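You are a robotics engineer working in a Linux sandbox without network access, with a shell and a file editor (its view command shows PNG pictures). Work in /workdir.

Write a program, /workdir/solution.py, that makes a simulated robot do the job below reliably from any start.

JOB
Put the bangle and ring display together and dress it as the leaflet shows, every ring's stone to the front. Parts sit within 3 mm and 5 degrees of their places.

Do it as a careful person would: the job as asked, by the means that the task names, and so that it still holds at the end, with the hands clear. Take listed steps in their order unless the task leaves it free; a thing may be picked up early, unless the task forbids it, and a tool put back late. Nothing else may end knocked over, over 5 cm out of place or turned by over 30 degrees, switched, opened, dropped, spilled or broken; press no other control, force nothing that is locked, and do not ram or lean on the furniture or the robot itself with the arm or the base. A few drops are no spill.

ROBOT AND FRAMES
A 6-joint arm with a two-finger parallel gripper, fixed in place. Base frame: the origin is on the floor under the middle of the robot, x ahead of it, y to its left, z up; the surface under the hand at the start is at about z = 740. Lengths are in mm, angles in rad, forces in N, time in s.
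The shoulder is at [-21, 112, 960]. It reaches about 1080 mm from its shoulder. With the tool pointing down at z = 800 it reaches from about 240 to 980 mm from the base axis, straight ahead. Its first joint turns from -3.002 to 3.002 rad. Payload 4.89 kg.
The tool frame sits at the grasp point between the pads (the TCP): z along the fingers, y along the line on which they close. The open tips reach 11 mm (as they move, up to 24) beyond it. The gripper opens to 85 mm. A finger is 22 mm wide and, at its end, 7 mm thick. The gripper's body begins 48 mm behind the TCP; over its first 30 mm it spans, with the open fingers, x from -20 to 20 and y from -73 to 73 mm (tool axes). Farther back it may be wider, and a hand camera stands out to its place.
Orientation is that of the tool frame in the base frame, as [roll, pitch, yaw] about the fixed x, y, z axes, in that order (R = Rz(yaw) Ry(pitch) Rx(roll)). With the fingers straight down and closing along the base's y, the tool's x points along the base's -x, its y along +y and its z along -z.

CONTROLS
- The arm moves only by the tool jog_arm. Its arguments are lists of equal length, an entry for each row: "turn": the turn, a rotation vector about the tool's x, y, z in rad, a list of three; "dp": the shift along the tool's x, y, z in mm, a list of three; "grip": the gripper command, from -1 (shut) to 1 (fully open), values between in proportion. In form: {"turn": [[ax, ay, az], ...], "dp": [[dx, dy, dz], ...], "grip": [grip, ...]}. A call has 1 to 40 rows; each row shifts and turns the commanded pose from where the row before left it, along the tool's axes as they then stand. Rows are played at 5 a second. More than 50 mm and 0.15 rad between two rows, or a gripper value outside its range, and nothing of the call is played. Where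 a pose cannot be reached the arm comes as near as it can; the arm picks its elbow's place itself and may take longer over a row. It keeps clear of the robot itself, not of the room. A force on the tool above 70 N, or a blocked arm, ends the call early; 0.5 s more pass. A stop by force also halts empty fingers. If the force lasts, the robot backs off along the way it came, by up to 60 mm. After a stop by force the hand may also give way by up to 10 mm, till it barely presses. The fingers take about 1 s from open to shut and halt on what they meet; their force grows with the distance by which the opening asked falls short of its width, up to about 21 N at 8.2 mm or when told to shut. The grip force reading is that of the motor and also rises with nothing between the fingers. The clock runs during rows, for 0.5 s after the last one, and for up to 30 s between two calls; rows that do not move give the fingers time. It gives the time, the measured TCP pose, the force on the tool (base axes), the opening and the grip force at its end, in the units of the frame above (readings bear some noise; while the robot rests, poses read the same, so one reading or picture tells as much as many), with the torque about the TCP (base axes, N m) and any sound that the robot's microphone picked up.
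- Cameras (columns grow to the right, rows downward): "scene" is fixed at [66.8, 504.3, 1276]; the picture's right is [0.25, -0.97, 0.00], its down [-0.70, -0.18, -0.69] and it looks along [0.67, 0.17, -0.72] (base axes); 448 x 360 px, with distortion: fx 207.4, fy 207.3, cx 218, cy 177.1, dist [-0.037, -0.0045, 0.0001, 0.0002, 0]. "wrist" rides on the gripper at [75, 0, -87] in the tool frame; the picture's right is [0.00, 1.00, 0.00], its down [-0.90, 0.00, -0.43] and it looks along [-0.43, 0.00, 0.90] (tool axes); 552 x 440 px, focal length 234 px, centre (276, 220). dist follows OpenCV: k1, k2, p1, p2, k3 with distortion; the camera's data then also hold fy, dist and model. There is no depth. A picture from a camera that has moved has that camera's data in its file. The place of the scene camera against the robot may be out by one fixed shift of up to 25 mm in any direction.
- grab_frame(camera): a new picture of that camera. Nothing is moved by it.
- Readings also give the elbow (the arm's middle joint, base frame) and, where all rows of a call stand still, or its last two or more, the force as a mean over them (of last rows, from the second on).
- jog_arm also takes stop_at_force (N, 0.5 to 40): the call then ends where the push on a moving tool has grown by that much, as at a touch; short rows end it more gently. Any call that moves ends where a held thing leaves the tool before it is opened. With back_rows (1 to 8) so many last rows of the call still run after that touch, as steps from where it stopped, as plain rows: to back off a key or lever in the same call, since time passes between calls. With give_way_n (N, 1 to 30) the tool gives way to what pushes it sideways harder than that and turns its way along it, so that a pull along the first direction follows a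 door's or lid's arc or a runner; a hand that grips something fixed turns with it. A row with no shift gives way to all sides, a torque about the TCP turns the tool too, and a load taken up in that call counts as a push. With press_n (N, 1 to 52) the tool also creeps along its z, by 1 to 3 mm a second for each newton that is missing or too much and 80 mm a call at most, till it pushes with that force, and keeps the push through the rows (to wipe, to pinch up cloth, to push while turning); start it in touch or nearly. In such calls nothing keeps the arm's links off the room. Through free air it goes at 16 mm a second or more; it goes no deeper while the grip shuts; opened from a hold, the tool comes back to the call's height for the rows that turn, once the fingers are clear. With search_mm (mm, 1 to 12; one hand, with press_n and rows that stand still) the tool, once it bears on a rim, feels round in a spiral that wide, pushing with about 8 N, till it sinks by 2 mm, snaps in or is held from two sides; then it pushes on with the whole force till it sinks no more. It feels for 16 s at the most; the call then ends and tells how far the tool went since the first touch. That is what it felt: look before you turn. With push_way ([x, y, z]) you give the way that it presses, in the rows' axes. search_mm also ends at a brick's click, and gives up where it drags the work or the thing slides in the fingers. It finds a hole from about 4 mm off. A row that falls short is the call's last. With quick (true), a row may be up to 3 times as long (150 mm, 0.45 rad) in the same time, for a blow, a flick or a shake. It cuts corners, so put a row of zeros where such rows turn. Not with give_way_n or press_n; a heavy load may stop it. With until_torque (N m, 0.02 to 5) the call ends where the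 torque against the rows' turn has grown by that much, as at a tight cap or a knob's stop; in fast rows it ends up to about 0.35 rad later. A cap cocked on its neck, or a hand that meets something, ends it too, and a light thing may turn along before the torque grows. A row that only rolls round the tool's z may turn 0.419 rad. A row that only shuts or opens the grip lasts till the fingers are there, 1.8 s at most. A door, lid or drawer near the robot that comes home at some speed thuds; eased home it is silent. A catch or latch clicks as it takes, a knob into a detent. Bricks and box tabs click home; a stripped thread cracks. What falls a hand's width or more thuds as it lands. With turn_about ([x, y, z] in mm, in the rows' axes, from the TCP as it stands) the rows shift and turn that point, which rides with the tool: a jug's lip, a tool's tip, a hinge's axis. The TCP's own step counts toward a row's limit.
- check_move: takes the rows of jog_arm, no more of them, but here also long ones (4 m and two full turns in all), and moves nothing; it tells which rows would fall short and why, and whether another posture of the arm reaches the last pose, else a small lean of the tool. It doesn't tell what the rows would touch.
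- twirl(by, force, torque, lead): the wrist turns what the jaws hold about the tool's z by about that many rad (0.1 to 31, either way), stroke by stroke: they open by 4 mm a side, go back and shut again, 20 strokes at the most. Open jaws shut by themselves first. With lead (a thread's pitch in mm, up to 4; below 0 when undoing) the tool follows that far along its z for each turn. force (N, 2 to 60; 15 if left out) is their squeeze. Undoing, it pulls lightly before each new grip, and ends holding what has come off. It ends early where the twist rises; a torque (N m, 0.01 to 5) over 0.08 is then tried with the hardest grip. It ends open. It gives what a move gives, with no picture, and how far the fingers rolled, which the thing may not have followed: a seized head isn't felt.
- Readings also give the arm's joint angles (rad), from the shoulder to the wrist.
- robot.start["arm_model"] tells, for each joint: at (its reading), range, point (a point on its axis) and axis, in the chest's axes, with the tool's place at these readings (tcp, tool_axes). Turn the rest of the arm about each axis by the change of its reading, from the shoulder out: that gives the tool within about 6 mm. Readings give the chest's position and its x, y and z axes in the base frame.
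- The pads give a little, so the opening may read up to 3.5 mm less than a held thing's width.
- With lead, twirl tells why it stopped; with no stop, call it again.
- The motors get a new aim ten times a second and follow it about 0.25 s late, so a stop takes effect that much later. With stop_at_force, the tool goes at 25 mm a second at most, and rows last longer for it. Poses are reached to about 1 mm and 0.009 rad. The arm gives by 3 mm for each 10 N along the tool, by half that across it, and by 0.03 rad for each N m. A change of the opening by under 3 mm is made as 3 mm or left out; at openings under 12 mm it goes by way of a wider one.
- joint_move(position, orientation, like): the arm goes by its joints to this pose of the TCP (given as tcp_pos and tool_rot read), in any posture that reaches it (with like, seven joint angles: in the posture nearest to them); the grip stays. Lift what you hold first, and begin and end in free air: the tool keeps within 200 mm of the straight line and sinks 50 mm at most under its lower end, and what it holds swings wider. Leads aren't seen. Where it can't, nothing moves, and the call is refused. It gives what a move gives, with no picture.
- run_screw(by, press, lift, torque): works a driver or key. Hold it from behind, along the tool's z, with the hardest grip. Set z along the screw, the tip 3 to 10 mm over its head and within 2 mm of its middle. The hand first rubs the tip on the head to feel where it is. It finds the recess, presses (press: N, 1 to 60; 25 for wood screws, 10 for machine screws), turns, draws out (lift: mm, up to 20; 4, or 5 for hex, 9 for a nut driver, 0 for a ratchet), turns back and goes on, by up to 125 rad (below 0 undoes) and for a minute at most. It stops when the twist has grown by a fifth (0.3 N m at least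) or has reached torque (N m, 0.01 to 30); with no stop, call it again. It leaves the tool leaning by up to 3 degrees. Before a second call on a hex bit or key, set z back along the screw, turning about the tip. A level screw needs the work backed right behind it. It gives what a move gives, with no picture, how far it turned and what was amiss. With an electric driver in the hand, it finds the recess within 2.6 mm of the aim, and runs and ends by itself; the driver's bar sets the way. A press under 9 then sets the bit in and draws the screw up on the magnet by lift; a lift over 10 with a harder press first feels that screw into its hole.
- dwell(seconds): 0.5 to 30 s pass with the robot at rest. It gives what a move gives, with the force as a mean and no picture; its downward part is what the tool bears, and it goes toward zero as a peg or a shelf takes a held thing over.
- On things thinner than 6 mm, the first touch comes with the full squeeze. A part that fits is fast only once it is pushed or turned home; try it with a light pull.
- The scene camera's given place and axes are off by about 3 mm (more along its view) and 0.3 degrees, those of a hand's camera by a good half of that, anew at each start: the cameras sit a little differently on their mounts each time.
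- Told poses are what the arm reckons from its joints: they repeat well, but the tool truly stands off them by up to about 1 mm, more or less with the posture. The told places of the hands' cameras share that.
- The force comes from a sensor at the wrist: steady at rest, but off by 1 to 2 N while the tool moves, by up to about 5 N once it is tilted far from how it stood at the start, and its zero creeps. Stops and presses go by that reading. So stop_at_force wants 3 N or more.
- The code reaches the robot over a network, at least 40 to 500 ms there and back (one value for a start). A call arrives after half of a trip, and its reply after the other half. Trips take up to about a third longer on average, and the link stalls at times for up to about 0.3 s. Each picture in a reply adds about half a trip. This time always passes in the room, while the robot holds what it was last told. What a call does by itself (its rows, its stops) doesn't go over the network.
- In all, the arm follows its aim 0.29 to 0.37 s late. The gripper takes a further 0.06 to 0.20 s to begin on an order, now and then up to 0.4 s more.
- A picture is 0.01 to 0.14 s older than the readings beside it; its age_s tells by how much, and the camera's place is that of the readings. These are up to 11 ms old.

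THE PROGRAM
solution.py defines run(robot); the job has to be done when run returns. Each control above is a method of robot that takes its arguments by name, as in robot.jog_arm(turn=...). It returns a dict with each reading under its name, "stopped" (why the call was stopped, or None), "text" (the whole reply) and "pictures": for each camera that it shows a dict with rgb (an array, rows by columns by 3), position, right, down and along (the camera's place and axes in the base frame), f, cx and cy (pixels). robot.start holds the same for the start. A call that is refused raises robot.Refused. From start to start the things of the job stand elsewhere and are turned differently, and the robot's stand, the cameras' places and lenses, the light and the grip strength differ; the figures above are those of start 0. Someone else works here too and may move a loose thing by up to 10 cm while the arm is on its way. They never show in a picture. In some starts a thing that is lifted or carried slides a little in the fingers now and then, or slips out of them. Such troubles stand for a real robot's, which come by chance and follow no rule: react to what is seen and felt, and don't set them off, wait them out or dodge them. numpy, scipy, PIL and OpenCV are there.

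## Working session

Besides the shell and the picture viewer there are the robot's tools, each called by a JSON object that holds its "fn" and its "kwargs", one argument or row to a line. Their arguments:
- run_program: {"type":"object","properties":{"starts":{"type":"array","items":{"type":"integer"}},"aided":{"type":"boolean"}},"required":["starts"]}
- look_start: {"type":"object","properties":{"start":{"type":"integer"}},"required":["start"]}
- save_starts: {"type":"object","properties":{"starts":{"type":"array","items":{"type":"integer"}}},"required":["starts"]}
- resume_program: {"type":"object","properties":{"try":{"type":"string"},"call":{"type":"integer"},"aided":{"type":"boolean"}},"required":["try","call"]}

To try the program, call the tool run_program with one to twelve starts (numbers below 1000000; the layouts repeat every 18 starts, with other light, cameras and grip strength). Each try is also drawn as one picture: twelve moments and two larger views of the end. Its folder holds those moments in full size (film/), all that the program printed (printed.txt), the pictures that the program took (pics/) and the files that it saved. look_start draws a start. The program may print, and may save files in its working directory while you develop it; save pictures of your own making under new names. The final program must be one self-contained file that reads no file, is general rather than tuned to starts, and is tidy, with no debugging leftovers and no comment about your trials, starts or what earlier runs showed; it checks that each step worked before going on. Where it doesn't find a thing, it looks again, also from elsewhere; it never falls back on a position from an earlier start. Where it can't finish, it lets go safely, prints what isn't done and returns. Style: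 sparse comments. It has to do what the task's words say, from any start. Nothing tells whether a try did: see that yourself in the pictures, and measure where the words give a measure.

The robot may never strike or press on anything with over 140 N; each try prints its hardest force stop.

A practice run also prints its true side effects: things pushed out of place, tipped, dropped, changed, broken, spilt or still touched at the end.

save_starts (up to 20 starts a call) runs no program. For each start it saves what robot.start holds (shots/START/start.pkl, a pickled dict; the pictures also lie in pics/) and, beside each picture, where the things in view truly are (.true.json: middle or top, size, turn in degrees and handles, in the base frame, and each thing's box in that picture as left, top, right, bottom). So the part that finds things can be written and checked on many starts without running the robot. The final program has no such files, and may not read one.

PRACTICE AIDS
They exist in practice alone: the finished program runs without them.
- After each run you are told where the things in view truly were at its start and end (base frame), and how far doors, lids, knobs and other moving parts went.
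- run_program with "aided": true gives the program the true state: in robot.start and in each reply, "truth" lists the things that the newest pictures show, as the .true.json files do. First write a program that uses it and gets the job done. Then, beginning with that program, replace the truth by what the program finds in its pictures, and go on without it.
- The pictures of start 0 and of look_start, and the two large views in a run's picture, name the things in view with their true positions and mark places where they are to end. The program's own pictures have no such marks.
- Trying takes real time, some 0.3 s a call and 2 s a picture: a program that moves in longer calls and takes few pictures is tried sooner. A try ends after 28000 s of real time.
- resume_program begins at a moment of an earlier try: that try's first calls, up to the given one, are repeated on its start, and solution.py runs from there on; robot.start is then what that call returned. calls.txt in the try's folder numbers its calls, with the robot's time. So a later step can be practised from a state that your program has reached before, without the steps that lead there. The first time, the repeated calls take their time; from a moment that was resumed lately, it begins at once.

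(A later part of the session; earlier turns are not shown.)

```bash
cd /workdir && cat src/h_hands.py
```

```text
# ---------------------------------------------------------------- handling

# How freely a part that slides may turn between the pads, about the tool's axes.
IN_HAND = {'post': (0, 4, 0), 'bar': (0, 4, 0), 'cone': (0.3, 5, 0.3), 'ring': (0.5, 3, 10)}


class NoPlan(Trouble):
    """No grasp serves both ends of a move."""


class Hands(Eyes):
    """Picks things up and sets them down, looking before and after."""

    def settle(self, T, force=14):
        """A short straight move that ends if it meets anything."""
        stopped = self.arm.line(T, step=5, rest=2, stop_at_force=force)
        if stopped:
            raise Trouble(f'the hand was stopped: {stopped}')

    def fits(self, T):
        """Whether the hand has room at the tool pose T."""
        things, table = self.room.gap(T, self.arm.width, self.room.solids())
        return things > -2 and table > -1

    def holding(self):
        return self.held is not None and abs(self.arm.width - self.grasp.span) < 5

    def feel_hold(self, view, fresh=False):
        """Checks that the part is still held, and how; after a fresh grip small corrections count as well."""
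        part, arm = self.held, self.arm
        if not self.holding():
            raise Trouble(f'the {part} is not in the fingers')
        now, pads = arm.T @ self.hold, arm.T @ shift(z=tip(self.grasp.span) - 8)
        others = self.room.solids()
        expected = support(part.shape, now, [view], others)[1]

        def fit(guess, ways):
            T = self.rate(part, guess, [view], np.array(ways), pads)[1]
            share, count = support(part.shape, T, [view], others)
            sunk = distance(others, apply(T, part.skin)).min() < -3
            return (not sunk) * share * count / max(count, expected, 12), T

        # One view tells depth badly, so a part counts as slid or tilted only if it then fits clearly better.
        across = np.cross(Y, unit((apply(self.hold, part.skin.mean(0)) - arm.mount[:3, 3]) * (1, 0, 1)))
        steady = [(0, 0.6, 0, 0, 0, 0), (*across, 0, 0, 0)]
        if part.kind == 'ring':
            steady.append((0, 0, 0, *10 * self.hold[:3, 2]))
        fits = [fit(now, steady)]
        if part.kind == 'bangle':
            fits += [fit(pose(pads[:3, :3] @ across * step) @ now, steady) for step in (-6, 6)]
        else:
            free = np.diag((3, 0.6, 3, *IN_HAND[part.kind]))
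            fits.append(fit(now, free))
            if max(share for share, _ in fits) < 0.6:
                slides = [pads @ shift(x, 0, z) @ spin(Y, turn) @ inv(pads) @ now
                          for x, z, turn in itertools.product(range(-15, 16, 5), range(-25, 21, 5), range(-24, 25, 12))]
                slides.sort(key=lambda T: -support(part.shape, T, [view], others, 2.5)[0])
                fits.append(max((fit(T, free) for T in slides[:4]), key=lambda found: found[0]))
        best = int(np.argmax([max(fits[0][0], 0.45)] + [share - cost for (share, _), cost in zip(fits[1:], (0.2, 0.25))]))
        share, T = fits[best]
        log(' hold', part, 'w', arm.width, best, np.round([f[0] for f in fits], 2), (inv(pads) @ T @ inv(now) @ pads)[:3, 3], np.degrees(rotvec(inv(pads) @ T @ inv(now) @ pads)))
        if share > 0.45:
            slid = best or apart(now, T) > 2.5 or np.degrees(np.linalg.norm(rotvec(inv(now) @ T))) > 7
            self.hold = inv(arm.T) @ blend(now, T, 1.0 if slid else 0.5 * fresh)

    def approach(self, part, grasp):
        """Brings the open hand before the part, looking twice; tells whether the part lies as planned."""
        arm, planned = self.arm, part.T
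        if grasp.opening < arm.width - 2:
            arm.jaws(grasp.opening)
        self.go(planned @ grasp.at @ shift(z=-60))
        if grasp.opening >= arm.width - 2:
            arm.jaws(grasp.opening)
        for back in (60, 30):
            if back == 30:
                self.settle(part.T @ grasp.at @ shift(z=-back))
            seen = self.sight(part, [self.look()], plays=PLAY_FROM_ABOVE)
            if not (seen and near(part, planned, 5)):
                arm.line(planned @ grasp.at @ shift(z=-60))
                if not seen:
                    self.lose(part, planned)
                    raise Trouble(f'the {part} is not where it was')
                return False
        return True

    def pick(self, part, planning):
        """Takes hold of the part as planning() proposes, and returns the goal that goes with that grasp."""
        arm = self.arm
        for _ in range(4):
            plan = planning()
            if plan is None:
                raise NoPlan(f'no grasp suits the {part}')
            _, grasp, part.T, goal = plan
            log('pick', part, round(plan[0], 1), 'tilt', round(angle((part.T @ grasp.at)[:3, 2], -Z)), round(angle((goal @ grasp.at)[:3, 2], -Z)))
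            if self.approach(part, grasp):
                break
        else:
            raise Trouble(f'the {part} does not stay where it is seen')
        T = part.T @ grasp.at
        self.settle(T @ shift(z=-30))
        if arm.line(T, stop_at_force=10) and apart(arm.T, T) > 2.5:
            arm.line(T @ shift(z=-60))
            self.lose(part, part.T)
            raise Trouble(f'the hand met something on its way to the {part}')
        log('  at', (inv(T) @ arm.T)[:3, 3], arm.force)
        arm.jaws(0)
        if arm.width > grasp.span + 1:
            arm.jaws(0)
        log('  shut', arm.width, arm.reply.get('grip_force'), arm.force)
        # The pads centre the part between them and square it to their faces.
        off = inv(arm.T) @ T
        self.hold = shift(off[0, 3], 0, off[2, 3]) @ spin(Y, np.degrees(rotvec(off)[1])) @ inv(grasp.shut)
        self.held, self.grasp = part, grasp
        self.lose(part, part.T)
        if not self.holding():
            raise Trouble(f'the fingers missed the {part}')
        return goal

    def lift(self, height=25.0):
        self.settle(shift(z=height) @ self.arm.aim, 30)
        self.feel_hold(self.look(), fresh=True)

    def release(self, mounted):
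        """Lets go, draws the hand back as far as there is room, and checks that the part has stayed behind."""
        part, arm = self.held, self.arm
        things = self.room.solids()
        part.T, part.mounted, self.held = arm.T @ self.hold, mounted, None
        # Flat faces can cling to the pads, so these parts get all the opening there is room for.
        wide = range(85, int(self.grasp.opening), -5) if part.kind in ('post', 'bar') else ()
        arm.jaws(next((w for w in wide if min(self.room.gap(arm.aim, w, things)) > 2), self.grasp.opening))
        least = min(self.room.gap(arm.aim, arm.width, things)[0], 2) - 3
        steps = [arm.aim @ shift(z=-back) for back in (0, 2, 6, 12, 20, 30, 42, 54, 60, 60)]
        arm.follow(list(itertools.takewhile(lambda T: self.room.gap(T, arm.width, things)[0] > least, steps)))
        if apart(part.T, arm.T @ self.hold) > 25:
            view, opening = self.look(), arm.width
            along, behind = (self.rate(part, T, [view], (3, 3, 3, 3, 3, 3))[0] for T in (arm.T @ self.hold, part.T))
            log(' released', round(along, 2), round(behind, 2))
            if along > max(behind + 0.1, 0.45):
                arm.jaws(0)
                if abs(arm.width - self.grasp.span) < 5:
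                    self.held = part
                    self.lose(part, part.T)
                    raise Trouble(f'the {part} came away with the hand')
                arm.jaws(opening)

    def free_spots(self, part):
        """Resting poses on bare table within the kit's ground, handiest first."""
        rest, yaws = resting(part.kind, part.variant)[0]
        things, base = self.room.solids((part,)), self.arm.links.base
        now = self.arm.T[:3, 3] if part.T is None else part.T[:3, 3]
        spots = []
        for x, y in self.chart.xy[::6, ::6].reshape(-1, 2):
            for yaw in range(0, max(yaws, 1), 45):
                T = flat(x, y, yaw) @ rest
                P = apply(T, part.skin[::7])
                if sample(self.bare, self.chart.cells(P)).min() > 25 and self.room.on_ground(P):
                    room, reach = distance(things, P).min(), np.linalg.norm((T[:3, 3] - base)[:2])
                    if room > 22:
                        spots.append((abs(reach - 620) + 0.4 * np.linalg.norm(T[:3, 3] - now) - 5 * room, T))
        return [T for _, T in sorted(spots, key=lambda spot: spot[0])]

    def set_down(self, goal):
        part, arm = self.held, self.arm
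        self.feel_hold(self.look(shift(z=30) @ goal @ inv(self.hold)))
        T = goal @ inv(self.hold)
        if not self.fits(T):
            raise Trouble(f'the {part} has slid in the fingers')
        arm.line(shift(z=-3) @ T, step=3, stop_at_force=4)
        self.release(False)
        part.T = pose((part.T - goal)[:3, 3] * (1, 1, 0)) @ goal

    def put_aside(self):
        """Sets the held part down where the present hold allows, or failing that lets go just above the table."""
        part, grasp = self.held, self.grasp.like(inv(self.hold))
        spots = self.free_spots(part)[:48]
        for drop, i in itertools.product((0, 6, 15, 30), range(0, len(spots), 6)):
            poses = [shift(z=drop) @ T @ S for T in spots[i:i + 6] for S in symmetries(part.kind)]
            found = self.planner.stance(part, grasp, poses, [30 * Z])
            if found is not None:
                self.set_down(found[1])
                if drop:
                    self.lose(part, part.T)
                return
        raise Trouble(f'there is no place to put the {part} down')

    def relocate(self, part, spots):
        there = self.pick(part, lambda: self.planner.transfer(part, 'move', spots, [30 * Z], []))
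        self.lift()
        self.set_down(there)

    def take(self, part, use, goal, way, base):
        """Picks the part up for a goal on the board, by way of a handier place if need be; returns the goal."""
        def planning(start=None):
            return self.planner.transfer(part, use, [self.board.T @ goal], [self.board.T[:3, :3] @ way], base, start)

        def merit(start=None):
            plan = planning(start)
            return -60.0 if plan is None else plan[0]

        direct = merit()
        if direct < (0 if part.mounted else 14):
            rated = ((merit(T), T) for T in self.free_spots(part)[:80])
            better = list(itertools.islice((spot for spot in rated if spot[0] > direct + 6), 24))
            top = max((gain for gain, _ in better), default=0)
            log(' take', part, round(direct, 1), len(better), round(top, 1))
            with suppress(NoPlan):
                self.relocate(part, [T for gain, T in better if gain > top - 2.5][:12])
        return inv(self.board.T) @ self.pick(part, planning)

    def aim_at(self, goal, needed):
        """Looks at the held part and the stand; returns the tool pose for the goal, or None if the stand has moved."""
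        view = self.look()
        self.feel_hold(view)
        place = self.board.T @ goal
        D = self.align(view, place[:3, 3], self.stand(), needed)
        if D is None:
            return None
        if self.held.kind != 'bangle':
            self.track(D)
        # One view is about as exact as the model, so the two are averaged.
        return blend(place, D @ place, 0.5) @ inv(self.hold)

    def carry(self, goal, way):
        """Brings the held part to a shift of way from its goal on the board; returns the goal's tool pose."""
        needed = 0.4 if self.held.kind in ('bangle', 'post') else 0.55
        for _ in range(5):
            planned = self.board.T @ goal @ inv(self.hold)
            if not self.fits(planned):
                raise Trouble(f'the {self.held} cannot be fitted as it is held')
            self.go(pose(self.board.T[:3, :3] @ way) @ planned)
            T = self.aim_at(goal, needed)
            if T is None:
                self.measure_stand()
                needed = max(needed - 0.3, 0)
            elif apart(T, planned) < 6 and self.fits(T):
                return T
        raise Trouble(f'the {self.held} cannot be lined up')

    def plug(self, T, lead, force, search):
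        """Lowers the held part onto its tenon or pin, lead deep, to the tool pose T; tells whether it went home."""
        arm = self.arm

        def push(force):
            arm.line(shift(z=-force / 3 - 3) @ T, step=3, stop_at_force=force)
            log('  push', force, (arm.T - T)[:3, 3], arm.force)
            return (arm.T - T)[2, 3]

        self.settle(shift(z=lead + 5) @ T)
        if push(6) > lead / 2 and self.holding():
            arm.follow([arm.aim] * 2, press_n=12, search_mm=search, push_way=(arm.aim[:3, :3].T @ -Z).tolist())
            log('  search', arm.reply['stopped'], (arm.T - T)[:3, 3], arm.force)
        T = pose((arm.T - T)[:3, 3] * (1, 1, 0)) @ T
        seated = self.holding() and (arm.T - T)[2, 3] < lead - 4 and push(force) < 3
        arm.line(arm.T)
        return seated

    def free_hand(self):
        """After a mishap: draws the hand clear, and puts down what it still holds."""
        part, arm = self.held, self.arm
        if part is None:
            return
        arm.jaws(0)
        if not self.holding():
            self.release(False)
            self.lose(part, part.T)
            return
        x, y, z = (inv(self.board.T @ home(self.bar)) @ arm.T @ self.hold)[:3, 3]
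        if part.kind == 'bangle' and abs(x) < BAR_HALF + 12 and np.hypot(y, z) < 16:
            if abs(x) < BAR_HALF - 8:
                return self.release(True)
            self.settle(pose(self.board.T[:3, 0] * np.sign(x) * 30) @ arm.aim)
        else:
            load = apply(arm.T @ self.hold, part.skin)
            height = next((h for h in range(0, 70, 10) if distance(self.room.solids(), load + h * Z).min() > 9), 30)
            self.settle(shift(z=height) @ arm.aim, 30)
        self.feel_hold(self.look())
        self.put_aside()
```

```bash
cd /workdir && cat src/i_job.py src/j_run.py
```

```text
# ---------------------------------------------------------------- the job

HOOK = BAR_HALF - 18
LIFTED = BANGLE_BORE - BAR_RADIUS - 1.5

# The measured miss, in mm and degrees, up to which a part is left as it is.
GOOD = {'post': (3, 3.5), 'bar': (3, 3.5), 'cone': (3, 4), 'bangle': (1.7, 3), 'ring': (2.2, 3.5)}


def along_bar(x):
    """The shift that takes a hanging bangle from x to just off the nearer end of the bar."""
    return np.array([np.sign(x) * (BAR_HALF + 22) - x, 0, LIFTED])


class Job(Hands):
    def fit_plugged(self, part):
        lead, force = (PIN_HEIGHT, 15) if part.kind == 'cone' else (TENON, 25)
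        way = (lead + 12) * Z
        goal = self.take(part, 'fit', home(part), way, [self.post if part is self.bar else self.board])
        self.lift()
        for search in (4, 7):
            T = self.carry(goal, way)
            if self.plug(T, lead, force, search):
                self.release(True)
                part.T = self.board.T @ goal
                return
            self.lift(T[2, 3] + way[2] - self.arm.T[2, 3])
        raise Trouble(f'the {part} does not go in')

    def hookable(self, part, x):
        """Whether a bangle fresh from the table can be hung on the bar at x."""
        poses = [self.board.T @ on_bar(x) @ S for S in symmetries('bangle')]
        ways = [self.board.T[:3, :3] @ along_bar(x)]
        return any(self.planner.stance(part, grasp, poses, ways) for grasp in grasps('bangle', part.variant, 'hang'))

    def hang(self, goal, T):
        """Slides the held bangle along the bar to the tool pose T, and lets it down."""
        part, arm = self.held, self.arm
        self.settle(shift(z=LIFTED) @ T, 6)
        self.settle(shift(z=6) @ T)
        arm.line(shift(z=-1) @ T, step=1.5, stop_at_force=3)
        log('  hung', bool(arm.reply['stopped']), (arm.T - T)[:3, 3], arm.force)
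        if not self.holding():
            raise Trouble(f'the {part} is not in the fingers')
        self.release(True)
        part.T = self.board.T @ goal

    def hook(self, part):
        """Hangs a bangle from the table on its own end of the bar, or on the other if that is out of reach."""
        end = np.sign(home(part)[0, 3]) * HOOK
        end = end if self.hookable(part, end) else -end
        goal = self.take(part, 'hang', on_bar(end), along_bar(end), [])
        self.lift()
        self.hang(goal, self.carry(goal, along_bar(end)))

    def slide(self, part):
        """Takes a hanging bangle from above and shifts it by as much as it was seen to be off."""
        seen, place, axis = part.T, self.board.T @ home(part), self.board.T[:3, 0]
        goal = self.pick(part, lambda: self.planner.slide(part, place, LIFTED))
        taken = self.arm.T @ self.hold
        bias = (taken - seen)[:3, 3] @ axis
        T = pose(axis * (bias if abs(bias) < 8 else 0)) @ goal @ inv(self.hold)
        self.lift(LIFTED)
        self.hang(inv(self.board.T) @ goal, T)

    def change_ends(self, part):
        axes, now = self.board.T[:3, :3], inv(self.board.T) @ part.T
        off, way = along_bar(now[0, 3]), along_bar(home(part)[0, 3])
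        goal = inv(self.board.T) @ self.pick(part, lambda: self.planner.transfer(
            part, 'fit', [self.board.T @ home(part)], [axes @ way], [], off=axes @ off))
        self.lift(LIFTED)
        self.settle(pose(axes[:, 0] * off[0]) @ self.arm.aim, 6)
        self.hang(goal, self.carry(goal, way))

    def fit_bangle(self, part):
        if not part.mounted:
            self.hook(part)
        elif (inv(self.board.T) @ part.T)[0, 3] * home(part)[0, 3] > 0:
            self.slide(part)
        else:
            self.change_ends(part)

    def fit_ring(self, part):
        arm, cone = self.arm, self.cones[part.pin]
        lead = BOARD_TOP + CONE_HEIGHTS[cone.variant] + RING_HEIGHT / 2 - home(part)[2, 3]
        way, clear = (lead + 8) * Z, 55 if part.mounted else 25
        goal = self.take(part, 'fit', home(part), way, [cone])
        self.lift(clear)
        T = self.carry(goal, way)
        self.settle(shift(z=lead + 5) @ T)
        arm.line(shift(z=-6) @ T, step=3, stop_at_force=6)
        log('  seated', arm.reply['stopped'], (arm.T - T)[:3, 3], arm.force)
        if (arm.T - T)[2, 3] > 8 or not self.holding():
            raise Trouble(f'the {part} does not go down on its cone')
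        self.release(True)

    def miss(self, part, views, needed):
        """How far from its place the views show a part, in mm and degrees; None if they do not show it."""
        aligned, bearers = [], [self.bar] if part.kind == 'bangle' else self.stand(part)
        for view in views:
            D = self.align(view, part.T[:3, 3], bearers, needed)
            if D is not None:
                aligned.append(copy.copy(view))
                aligned[-1].camera = inv(D) @ view.camera
        if not aligned or not self.sight(part, aligned):
            return None
        seen, place = part.T, most_like(part.T, self.board.T @ home(part), part.kind)
        off = (seen - place)[:3, 3]
        if len(aligned) == 1 and part.kind != 'bangle':
            # One view tells depth badly.
            ray = unit((seen - aligned[0].camera)[:3, 3])
            off = off - 0.7 * (off @ ray) * ray
        round_part = part.kind in ('bangle', 'cone')
        turn = angle(seen[:3, 2], place[:3, 2]) if round_part else np.degrees(np.linalg.norm(rotvec(inv(place) @ seen)))
        log(' MISS', part, (inv(self.board.T) @ seen - home(part))[:3, 3], round(np.linalg.norm(off), 1), round(turn, 1))
        return np.array([np.linalg.norm(off), turn])

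    def facing(self, part, unlike):
        """A close picture of a part on the stand, taken from the front where the arm can."""
        points, square = apply(part.T, part.skin), heading(self.board.T[:3, 1])
        span = 135 + 0.5 * np.linalg.norm(np.ptp(points, axis=0))
        tilts = (10, 0, 25, -10, 40) if part.kind == 'bangle' else (-20, -30, 55, -10, 45, 0, 10)
        for yaws in ([square + 180 + d for d in (0, 15, -15, 30, -30)], range(0, 360, 20)):
            views = self.views_of(points, span, 1, (part,), unlike, yaws=yaws, tilts=tilts)
            if views:
                return views
        return []

    def inspect(self, part, lenience):
        """Tells whether a part that sits on the stand is in its place; a near miss gets a second look."""
        limit = lenience * np.array(GOOD[part.kind])
        for doubt in (False, True):
            if doubt:
                self.measure_stand(part)
            views = []
            for _ in range(2):
                views += self.facing(part, views)
                miss = self.miss(part, views, 0.25 if doubt else 0.45)
                if miss is not None and not 1 < max(miss / limit) < 3:
                    break
            if miss is not None:
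                place = most_like(part.T, self.board.T @ home(part), part.kind)
                good = bool(np.all(miss <= limit))
                if good and part.kind != 'bangle':
                    part.T = place
                elif part.kind == 'ring' and miss[0] < 4:
                    part.T = pose(place[:3, 3], part.T[:3, :3])
                return good
        self.lose(part, part.T)
        raise Trouble(f'the {part} is not seen on the stand')

    def see_to(self, part, lenience=1.0):
        """Fits a part and checks it, as often as it takes within reason; tells whether it was in place already."""
        fit = {'bangle': self.fit_bangle, 'ring': self.fit_ring}.get(part.kind, self.fit_plugged)
        fits, searches = 0, 0
        for _ in range(14):
            try:
                self.free_hand()
                if part.T is None and searches:
                    self.recount()
                if part.T is None:
                    self.find(part)
                if part.mounted and self.inspect(part, max(lenience, min(0.7 + 0.15 * fits, 1.4))):
                    return fits == 0
                fit(part)
                fits += 1
            except (Trouble, self.robot.Refused) as why:
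                print(f'{part}: {why}')
                log('TROUBLE', part, why)
                searches += isinstance(why, NotFound)
                if searches > 2:
                    break
                if isinstance(why, NoPlan) and not part.mounted:
                    self.lose(part, part.T)
        raise Trouble(f'the {part} could not be put in its place')

    def steps(self):
        """The parts in the leaflet's order."""
        yield self.post
        yield self.bar
        for step in BANGLE_STEPS:
            # A bangle that has to be hooked on at the other end goes first, while that end is free.
            yield from sorted((self.bangles[c] for c in step),
                              key=lambda part: self.hookable(part, np.sign(home(part)[0, 3]) * HOOK))
        yield from self.cones
        yield from self.rings.values()

    @contextmanager
    def foreseeing(self, part):
        """Has the model show the stand as it will be when this part's turn comes."""
        earlier = {p: p.T for p in self.kit[:self.kit.index(part)]}
        for p in earlier:
            p.T = self.board.T @ home(p)
        yield
        for p, T in earlier.items():
            p.T = T

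    def handy(self, part, T, merit):
        poses = [T @ S for S in symmetries(part.kind)]
        return any(self.planner.stance(part, grasp, poses, [25 * Z], best=merit - grasp.merit)
                   for grasp in grasps(part.kind, part.variant, 'fit'))

    def gather(self, part):
        """Moves a part to a handier place if the stand is going to be in the way of taking it."""
        with self.foreseeing(part):
            if part.T is None or self.handy(part, part.T, -2):
                return
        spots = self.free_spots(part)[:150]
        with self.foreseeing(part):
            spots = list(itertools.islice((T for T in spots if self.handy(part, T, 8)), 12))
        self.relocate(part, spots)

    def build(self):
        self.survey()
        for part in (*self.cones, *self.rings.values()):
            try:
                self.free_hand()
                self.gather(part)
            except (Trouble, self.robot.Refused) as why:
                print(f'{part}: {why}')
        for part in self.steps():
            self.see_to(part)
            self.done.append(part)
        # The bangles and rings can only be in place if what bears them is, too.
        for _ in range(3):
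            if all([self.see_to(part, 1.4) for part in (*self.bangles.values(), *self.rings.values())]):
                break
        self.rise()

    def give_up(self):
        """Lets go of what the hand holds, low over whatever is beneath if it cannot be put down, and draws clear."""
        with suppress(Trouble, self.robot.Refused):
            self.free_hand()
        with suppress(Trouble, self.robot.Refused):
            if self.held is not None:
                self.arm.line(shift(z=TABLE - self.arm.T[2, 3]) @ self.arm.aim, step=5, stop_at_force=4)
                self.release(False)
            self.rise()
        print('Not done:', ', '.join(str(part) for part in self.kit if part not in self.done))


def run(robot):
    job = Job(robot)
    try:
        job.build()
        print('The display is built and dressed.')
    except (Trouble, robot.Refused) as why:
        print(f'Stopping: {why}.')
        job.give_up()
```

```bash
cd /workdir && cat src/g_eyes.py
```

```text
# ---------------------------------------------------------------- looking

# How freely a fit may move a part that sits on the stand, in the board's axes.
PLAY = {'post': (2, 2, 6, 2, 2, 2), 'bar': (2, 2, 6, 2, 2, 2), 'cone': (2, 2, 6, 3, 3, 0),
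        'bangle': (8, 0.5, 0.5, 0, 4, 4), 'ring': (0.5, 0.5, 3, 3, 3, 20)}
PLAY_FROM_ABOVE = dict(PLAY, ring=(2, 2, 0.2, 0.5, 0.5, 20))


class NotFound(Trouble):
    """A part is nowhere to be seen."""


class Eyes:
    """Takes the arm to where it can see, and keeps the room's model true."""

    def __init__(self, robot):
        self.robot = robot
        self.arm = Arm(robot)
        self.room = Room(self.arm.links)
        self.planner = Planner(self.arm, self.room)
        self.grey = table_grey([robot.start['pictures']['wrist']])
        self.fix = np.eye(4)
        self.held = self.hold = self.grasp = self.front = self.chart = self.bare = None
        self.done = []
        self.leaflet, self.board, self.post, self.bar = (Part(kind) for kind in ('leaflet', 'board', 'post', 'bar'))
        self.bangles = {c: Part('bangle', c) for step in BANGLE_STEPS for c in step}
        self.cones = [Part('cone', size, pin=pin) for pin, size in enumerate(CONE_ROW)]
        self.rings = {c: Part('ring', c, pin=pin) for pin, c in enumerate(RING_ROW)}
        self.kit = [self.post, self.bar, *self.bangles.values(), *self.cones, *self.rings.values()]
        self.room.parts = [self.leaflet, self.board] + self.kit

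    def go(self, T):
        """Takes the hand, and what it holds, round everything to the pose T."""
        goal = self.arm.links.inverse(T, 0.0)
        load = None if self.held is None else apply(self.hold, self.held.skin)
        for _ in range(6):
            path = self.room.allows(goal) and Route(self.room, self.arm.q, goal, self.arm.width, load).find()
            if not path:
                if goal is not None:
                    self.room.bar(goal, self.arm.q)
                break
            refused = self.arm.refused(path)
            if refused is None:
                stopped = self.arm.run_path(path, T)
                if not stopped:
                    return
                if 'left the tool' not in stopped:
                    refused = self.arm.q
                    self.arm.retrace()
                    self.room.bar(refused, self.arm.q)
                raise Trouble(f'the arm was stopped: {stopped}')
            log('BARRED', refused)
            self.room.bar(refused, self.arm.q)
        raise Trouble('there is no free way for the arm')

    def rise(self):
        height = TABLE + 330 - self.arm.T[2, 3]
        if height > 5:
            self.go(self.arm.links.forward(self.room.raised(self.arm.q, height)))

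    def load(self):
        return [] if self.held is None else self.held.solids(self.arm.T @ self.hold)

    def develop(self, picture, tool, width):
        view = View(picture, self.grey, tool, width)
        view.camera = view.told @ self.fix
        return view

    def look(self, T=None):
        if T is not None:
            self.go(T)
        return self.develop(self.robot.grab_frame(camera='wrist')['pictures']['wrist'], self.arm.T, self.arm.width)

    def views_of(self, points, span, count, ignore=(), unlike=(), **options):
        """Pictures of the points from count different sides, and unlike the given ones."""
        views = []
        load = None if self.held is None else apply(self.hold, self.held.skin)
        for _ in range(count):
            for longer in (1.0, 1.25, 1.6, 2.2):
                T = self.planner.viewpoint(points, span * longer, load, ignore, [v.tool for v in (*unlike, *views)], **options)
                if T is not None:
                    views.append(self.look(T).masking(self.load()))
                    break
        return views

    def overhead(self, point, yaws):
        """Pictures from high over a point, or as near to it as the arm goes."""
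        base, views = self.arm.links.base, []
        out = (point - base) * (1, 1, 0)
        for yaw in yaws:
            for radius in np.clip(np.linalg.norm(out), 480, 720) - np.array([0, 60, -60, 120]):
                T = flat(*(base + radius * unit(out))[:2], heading(out) + 180 + yaw, 360) @ DOWN
                if self.planner.comfort(T) is not None and min(self.room.gap(T, 85, self.room.solids())) > 15:
                    views.append(self.look(T).masking(self.load()))
                    break
        return views

    # The board, and the stand that grows on it.

    def find_board(self):
        """Finds the board and the leaflet; returns the pictures taken for it."""
        start, board = self.robot.start['pictures'], self.board
        first = self.develop(start['wrist'], self.arm.T, self.arm.width)
        views = [View(start['scene'], table_grey([start['scene']])), first]
        ahead = self.arm.T[:3, 3] - self.arm.links.base
        self.arm.line(shift(z=max(TABLE + 360 - self.arm.T[2, 3], 0)) @ self.arm.T)
        for swing in (0, 35, -35, 70, -70):
            spots = Chart(views, self.arm.links.base * (1, 1, 0), 1050, 7).spots(board.shape, flat(0, 0, 0), 180, 1)
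            if spots and spots[0][0] > 0.3:
                above = self.overhead(spots[0][1][:3, 3], (-135, -45, 45, 135))
                self.grey = table_grey([v.picture for v in above])
                above = [self.develop(v.picture, v.tool, v.width) for v in above]
                T = refine(board.shape, spots[0][1], above, radii=(10, 7, 4, 3, 2))
                if support(board.shape, T, above, slack=2.5)[0] > 0.6:
                    board.T = T
                    self.leaflet.T = find_leaflet(above + [self.develop(first.picture, first.tool, first.width)])
                    return above
            views += self.overhead(self.arm.links.base + apply(spin(Z, swing), ahead), (0, 120))
        raise Trouble('the board was not found')

    def calibrate(self, views):
        """Finds the camera's true aim from the board and its true place from the pads, and then the board's front."""
        board, others = self.board, self.room.solids((self.board,))

        def there(x):
            return board.T @ nudge(np.array([x[0], x[1], 0, 0, 0, x[2]]))

        x = solve(lambda x: [(v, board.shape, inv(v.told @ nudge(x[3:])) @ there(x)) for v in views],
                  (10, 10, 10, 2.5, 2.5, 2.5, 0.25, 0.25, 0.25), (5, 3, 2, 2), others)
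        self.fix, T = nudge(x[3:]), there(x)
        steady = View(dict(views[0].picture, rgb=np.percentile([v.rgb for v in views], 75, axis=0)), self.grey)
        move = solve(lambda move: [(steady, OPEN_PADS, inv(self.arm.mount @ pose(move) @ self.fix))], (2, 2, 2), (5, 3, 2, 2))
        log('calibrate', x, move)
        if np.linalg.norm(move) < 3:
            self.fix = pose(move) @ self.fix
        for view in views:
            view.camera = view.told @ self.fix

        def pins(T):
            tops = np.array([(x, PIN_Y, BOARD_TOP + PIN_HEIGHT - 1) for x in PIN_X if x])
            around = tops[:, None] + circle(9, 0, 8)
            return sum((np.abs(sample(v.rgb, v.project(apply(T, tops)))
                               - np.median(sample(v.rgb, v.project(apply(T, around))), axis=1)).sum(1)
                        * sample(v.open, v.project(apply(T, tops)))).sum() for v in views)

        board.T = max((T, T @ spin(Z, 180)), key=pins)

    def stand(self, without=None):
        """The board and the parts plugged into it."""
        return [self.board] + [p for p in (self.post, self.bar, *self.cones) if p.mounted and p is not without]

    def joined(self, parts):
        """The parts as one shape in the board's frame."""
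        return [moved(s, inv(self.board.T) @ p.T) for p in parts for s in p.shape]

    def move_stand(self, T):
        """Moves the model of the board, and of all that it bears, to the pose T."""
        D = T @ inv(self.board.T)
        for part in [self.board] + [p for p in self.kit if p.mounted]:
            part.T = D @ part.T

    def track(self, D):
        """Lets the model follow, part of the way, a shift of the stand that one view has shown."""
        T = blend(self.board.T, D @ self.board.T, 0.35)
        self.move_stand(flat(*T[:2, 3], heading(T[:3, 0])))

    def align(self, view, point, parts, needed):
        """How the view shows these parts of the stand shifted near a point; None if they are not surely there."""
        solids, others = self.joined(parts), self.room.solids(parts) + self.load()
        # Under an uneven load the bar leans a little.
        spread = (2, 2, 1, 0.2, 0.2, 0.3) if self.board in parts else (4, 3, 2, 0.2, 1.2, 0.6)
        T = refine(solids, self.board.T, [view], spread, pose(point, self.board.T[:3, :3]), (8, 6, 4, 3, 2), others)
        D, share = T @ inv(self.board.T), anchored(solids, T, [view], others)
        log(' align', round(share, 2), apply(D, point) - point, np.degrees(rotvec(D))[2:])
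        limit = 8 if point[2] > TABLE + BOARD_TOP + POST_BODY else 5
        return D if share >= needed and np.linalg.norm(apply(D, point) - point) <= limit else None

    def measure_stand(self, without=None):
        """Measures afresh where the stand is, from high up; tells whether it had moved."""
        board, before = self.board, self.board.T
        shapes = self.joined(self.stand(without)), board.shape
        riders = [board] + [p for p in self.kit if p.mounted]

        def fit(guesses, views):
            others = self.room.solids(riders)
            fits = [(anchored(solids, T, views, others, 1.8), T) for solids in shapes for guess in guesses
                    for T in [refine(solids, guess, views, radii=(10, 7, 4, 3, 2), others=others)]]
            share, T = max(fits, key=lambda found: found[0])
            log(' stand', np.round([f[0] for f in fits], 2), (T - board.T)[:2, 3], np.degrees(rotvec(T @ inv(board.T)))[2:])
            if share >= 0.5:
                self.move_stand(T)
            return share >= 0.5

        for yaws in ((-45, 135), (45, -135), (0, 180)):
            self.rise()
            views = self.overhead(board.T[:3, 3], yaws)
            spots = Chart(views, board.T[:3, 3], 400, 5).spots(board.shape, flat(0, 0, 0), 180, 2)
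            if fit([board.T] + [T if T[:3, 0] @ board.T[:3, 0] > 0 else T @ spin(Z, 180) for _, T in spots], views):
                if near(board, before, 5):
                    self.move_stand(blend(before, board.T, 0.35))
                    return False
                corners = apply(board.T, board.shape[0].corners)
                if fit([board.T], views + self.views_of(corners, 300, 2, riders, tilts=(10, 25, 0, -10))):
                    return True
        raise Trouble('the board was not found again')

    # The parts.

    @staticmethod
    def lose(part, last):
        part.T, part.mounted, part.last = None, False, last[:3, 3]

    def rate(self, part, guess, views, spread=ON_TABLE, frame=None, radii=(7, 5, 3, 2, 2)):
        """Fits a part near the guess; returns how well the views bear it out, and its pose."""
        others = self.room.solids((part,))
        T = refine(part.shape, guess, views, spread, frame, radii, others)
        if part.kind in ('bangle', 'cone'):
            T = T @ spin(Z, heading(T[:3, :3].T @ guess[:3, 0]))
        share, count = support(part.shape, T, views, others)
        return share * count / (count + 8), T

    def best_fit(self, part, guesses, views, play):
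        """The best fit from the most promising of the guesses, as (share, pose)."""
        others = self.room.solids((part,))
        guesses = sorted(guesses, key=lambda T: -support(part.shape, T, views, others, 2.5)[0])[:3]
        return max((self.rate(part, T, views, play, pose(T[:3, 3], self.board.T[:3, :3])) for T in guesses),
                   key=lambda fit: fit[0])

    def sight(self, part, views, needed=0.4, plays=PLAY):
        """Fits a part to close views of the place where it is thought to be; tells whether it is there."""
        guesses = [part.T]
        if part.kind == 'ring':
            band = part.T
            if not part.mounted:
                bands = [refine(part.shape[:1], pose(p) @ band, views, (30, 30, 0, 0, 0, 0)) for p in (0 * Z, *circle(3.5, 0, 5))]
                band = max(bands, key=lambda T: support(part.shape[:1], T, views)[0])
            guesses = [band @ spin(Z, yaw) for yaw in range(0, 360, 15)]
        elif part.kind == 'bangle' and part.mounted:
            guesses = [pose(x * self.board.T[:3, 0]) @ part.T for x in range(-15, 16, 3)]
        share, T = self.best_fit(part, guesses, views, plays[part.kind] if part.mounted else ON_TABLE)
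        log(' sight', part, round(share, 2), (T - part.T)[:3, 3], np.degrees(rotvec(T @ inv(part.T))))
        if share > needed:
            part.T = T
        return share > needed

    def table_chart(self, views, centre, half, cell):
        return Chart(views, centre, half, cell, self.room.solids()[1:], [self.front] + self.room.walls)

    def board_chart(self, views):
        sides = [self.board.T @ spin(Z, yaw) @ shift(self.board.shape[0].half[yaw // 90 % 2]) for yaw in range(0, 360, 90)]
        return Chart(views, apply(self.board.T, BOARD_TOP * Z), 240, 2.5, self.room.solids((self.board,))[1:], sides)

    def candidates(self, part, chart, count, upset=False):
        """Places in the chart where a part like this may lie, best first, as (merit, pose)."""
        known, found = self.room.solids((part,)), []
        twins = [p.T for p in self.kit if p.kind == part.kind and p is not part and p.T is not None]
        for rest, yaws in resting(part.kind, part.variant) + (resting(part.kind, part.variant, True) if upset else []):
            for score, T in chart.spots(part.shape, shift(z=chart.centre[2]) @ rest, yaws, count):
                if distance(known, apply(T, part.skin)).min() > -4:
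                    near = nearest_views(chart.views, T[:3, 3], 5)
                    share, T = self.rate(part, T, near, radii=(4, 3, 2, 2))
                    if all(apart(T, twin) > 18 for twin in twins):
                        found.append((share + score - misfit(part, T, near), T))
        found.sort(key=lambda place: np.linalg.norm(place[1][:3, 3] - chart.centre) / 1500 - place[0])
        log(' candidates', part, [(round(float(m), 2), T[:2, 3].round()) for m, T in found])
        return found

    def perches(self, part):
        """The places on the stand where a part may have come to rest."""
        if part.kind == 'bangle':
            places = [on_bar(x) for x in range(-126, 127, 4) if abs(x) > 28 and self.bar.mounted]
        elif part.kind == 'ring':
            places = [on_cone(c.pin) @ spin(Z, yaw) for c in self.cones if c.mounted for yaw in range(0, 360, 20)]
        else:
            places = [home(part)] if part is not self.bar or self.post.mounted else []
        return [self.board.T @ T for T in places]

    def confirm(self, part, T, mounted=False):
        """Takes a close look at a likely place; tells whether the part is there."""
        part.T, part.mounted = T, mounted
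        points = apply(T, part.skin)
        span = 150 + 0.5 * np.linalg.norm(np.ptp(points, axis=0))
        tilts = (-20, -10, 0, 52) if part.kind == 'cone' else (0, -8, 38, 46, 10, 25, 52)
        views = self.views_of(points, span, 1, (part,), tilts=tilts)
        if not self.sight(part, views, 0.54 if part.kind == 'ring' else 0.48) or misfit(part, part.T, views) > 0.2:
            part.T, part.mounted = None, False
        return part.T is not None

    def sweeps(self, centre):
        """Pictures of ever more of the table, each lot with the middle and half width of what it shows."""
        yield self.views_of(centre[None], 300, 2, self.kit), centre, 260
        yield self.views_of(centre[None], 380, 2, self.kit, tilts=(40, 52, 25)), centre, 400
        middle = self.board.T[:3, 3]
        yield self.views_of(middle[None] + 90 * Z, 300, 3, self.kit, tilts=(25, 10, 40)), middle, 300
        for point in sorted(middle + circle(330, 0, 7), key=lambda p: np.linalg.norm(p - centre)):
            if self.room.stray([point]) < 150:
                yield self.views_of(point[None], 340, 2, self.kit), point, 330

    def find(self, part):
        """Looks for a part: round where it was last seen, on the stand, and then all over the table."""
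        log('FIND', part, part.last)
        tried = []
        centre = self.board.T[:3, 3] if part.last is None else np.array([*part.last[:2], TABLE])
        for views, centre, half in self.sweeps(centre):
            likely = [(merit - 0.25, T, False) for chart in (self.table_chart(views, centre, half, 2.5), self.board_chart(views))
                      for merit, T in self.candidates(part, chart, 4, True) if merit > 0.5]
            if views and self.perches(part):
                share, T = self.best_fit(part, self.perches(part), views, PLAY[part.kind])
                likely += [(share, T, True)] if share > 0.35 else []
            for _, T, mounted in sorted(likely, key=lambda place: -place[0])[:3]:
                if sum(apart(T, other) < 12 for other in tried) < 2:
                    tried.append(T)
                    if self.confirm(part, T, mounted):
                        return
        raise NotFound(f'the {part} was not found')

    def recount(self):
        """Looks again at each loose part, in case one has been taken for another or has moved, and finds what is missing."""
        for part in self.kit:
            if part.T is not None and not part.mounted:
                part.last = part.T[:3, 3]
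                self.confirm(part, part.T)
        self.find_missing()

    def find_missing(self):
        for part in self.kit:
            if part.T is None:
                with suppress(NotFound):
                    self.find(part)

    def search(self, views):
        """Looks for all parts in the views, large ones first; returns the likely places of each."""
        centre, places = self.board.T[:3, 3], {}
        for part in self.kit:
            part.T = None
        for parts in (self.kit[:-len(self.rings)], self.rings.values()):
            chart = self.table_chart(views, centre, 620, 3)
            for part in parts:
                places[part] = [place for place in self.candidates(part, chart, 8 if part.kind == 'cone' else 5) if place[0] > 0.4]
                if places[part] and places[part][0][0] > 0.7:
                    part.T = places[part][0][1]
        self.room.mark_ground()
        self.room.walls = find_walls(views, self.room.solids()[1:], centre, self.front, self.arm.links.base) or self.room.walls
        return places

    def survey(self):
        """Finds the table, the board, the leaflet and as many of the parts as can be seen."""
        views, board, base = self.find_board(), self.board, self.arm.links.base
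        self.front = find_front([view.masking(self.room.solids()[1:]) for view in views], board.T[:3, 3], base)
        for side in (self.front[:3, 1], -self.front[:3, 1]):
            point = board.T[:3, 3] + 180 * side
            views += self.overhead(point, [heading(side) - heading(point - base)])
        self.search(views)
        views += self.views_of(apply(board.T, board.shape[0].corners), 270, 4, (board,), tilts=(10, 25, 0, -10))
        self.calibrate(views)
        for kinds in (('post', 'bar', 'cone'), ('bangle', 'ring')):
            seen = [p.T[:3, 3] for p in self.kit if p.kind in kinds and p.T is not None]
            if seen:
                views += self.views_of(np.median(seen, axis=0)[None], 340, 3, self.kit)
        for part, places in self.search(views).items():
            if part.kind == 'ring' or part.T is None:
                any(self.confirm(part, T) for _, T in places)
        self.find_missing()
        self.room.mark_ground()
        solids = [s for p in self.kit if p.T is not None for s in p.solids()]
        self.chart = Chart(views, board.T[:3, 3], 620, 5, solids, [self.front] + self.room.walls)
        self.bare = self.chart.bare(solids)
```

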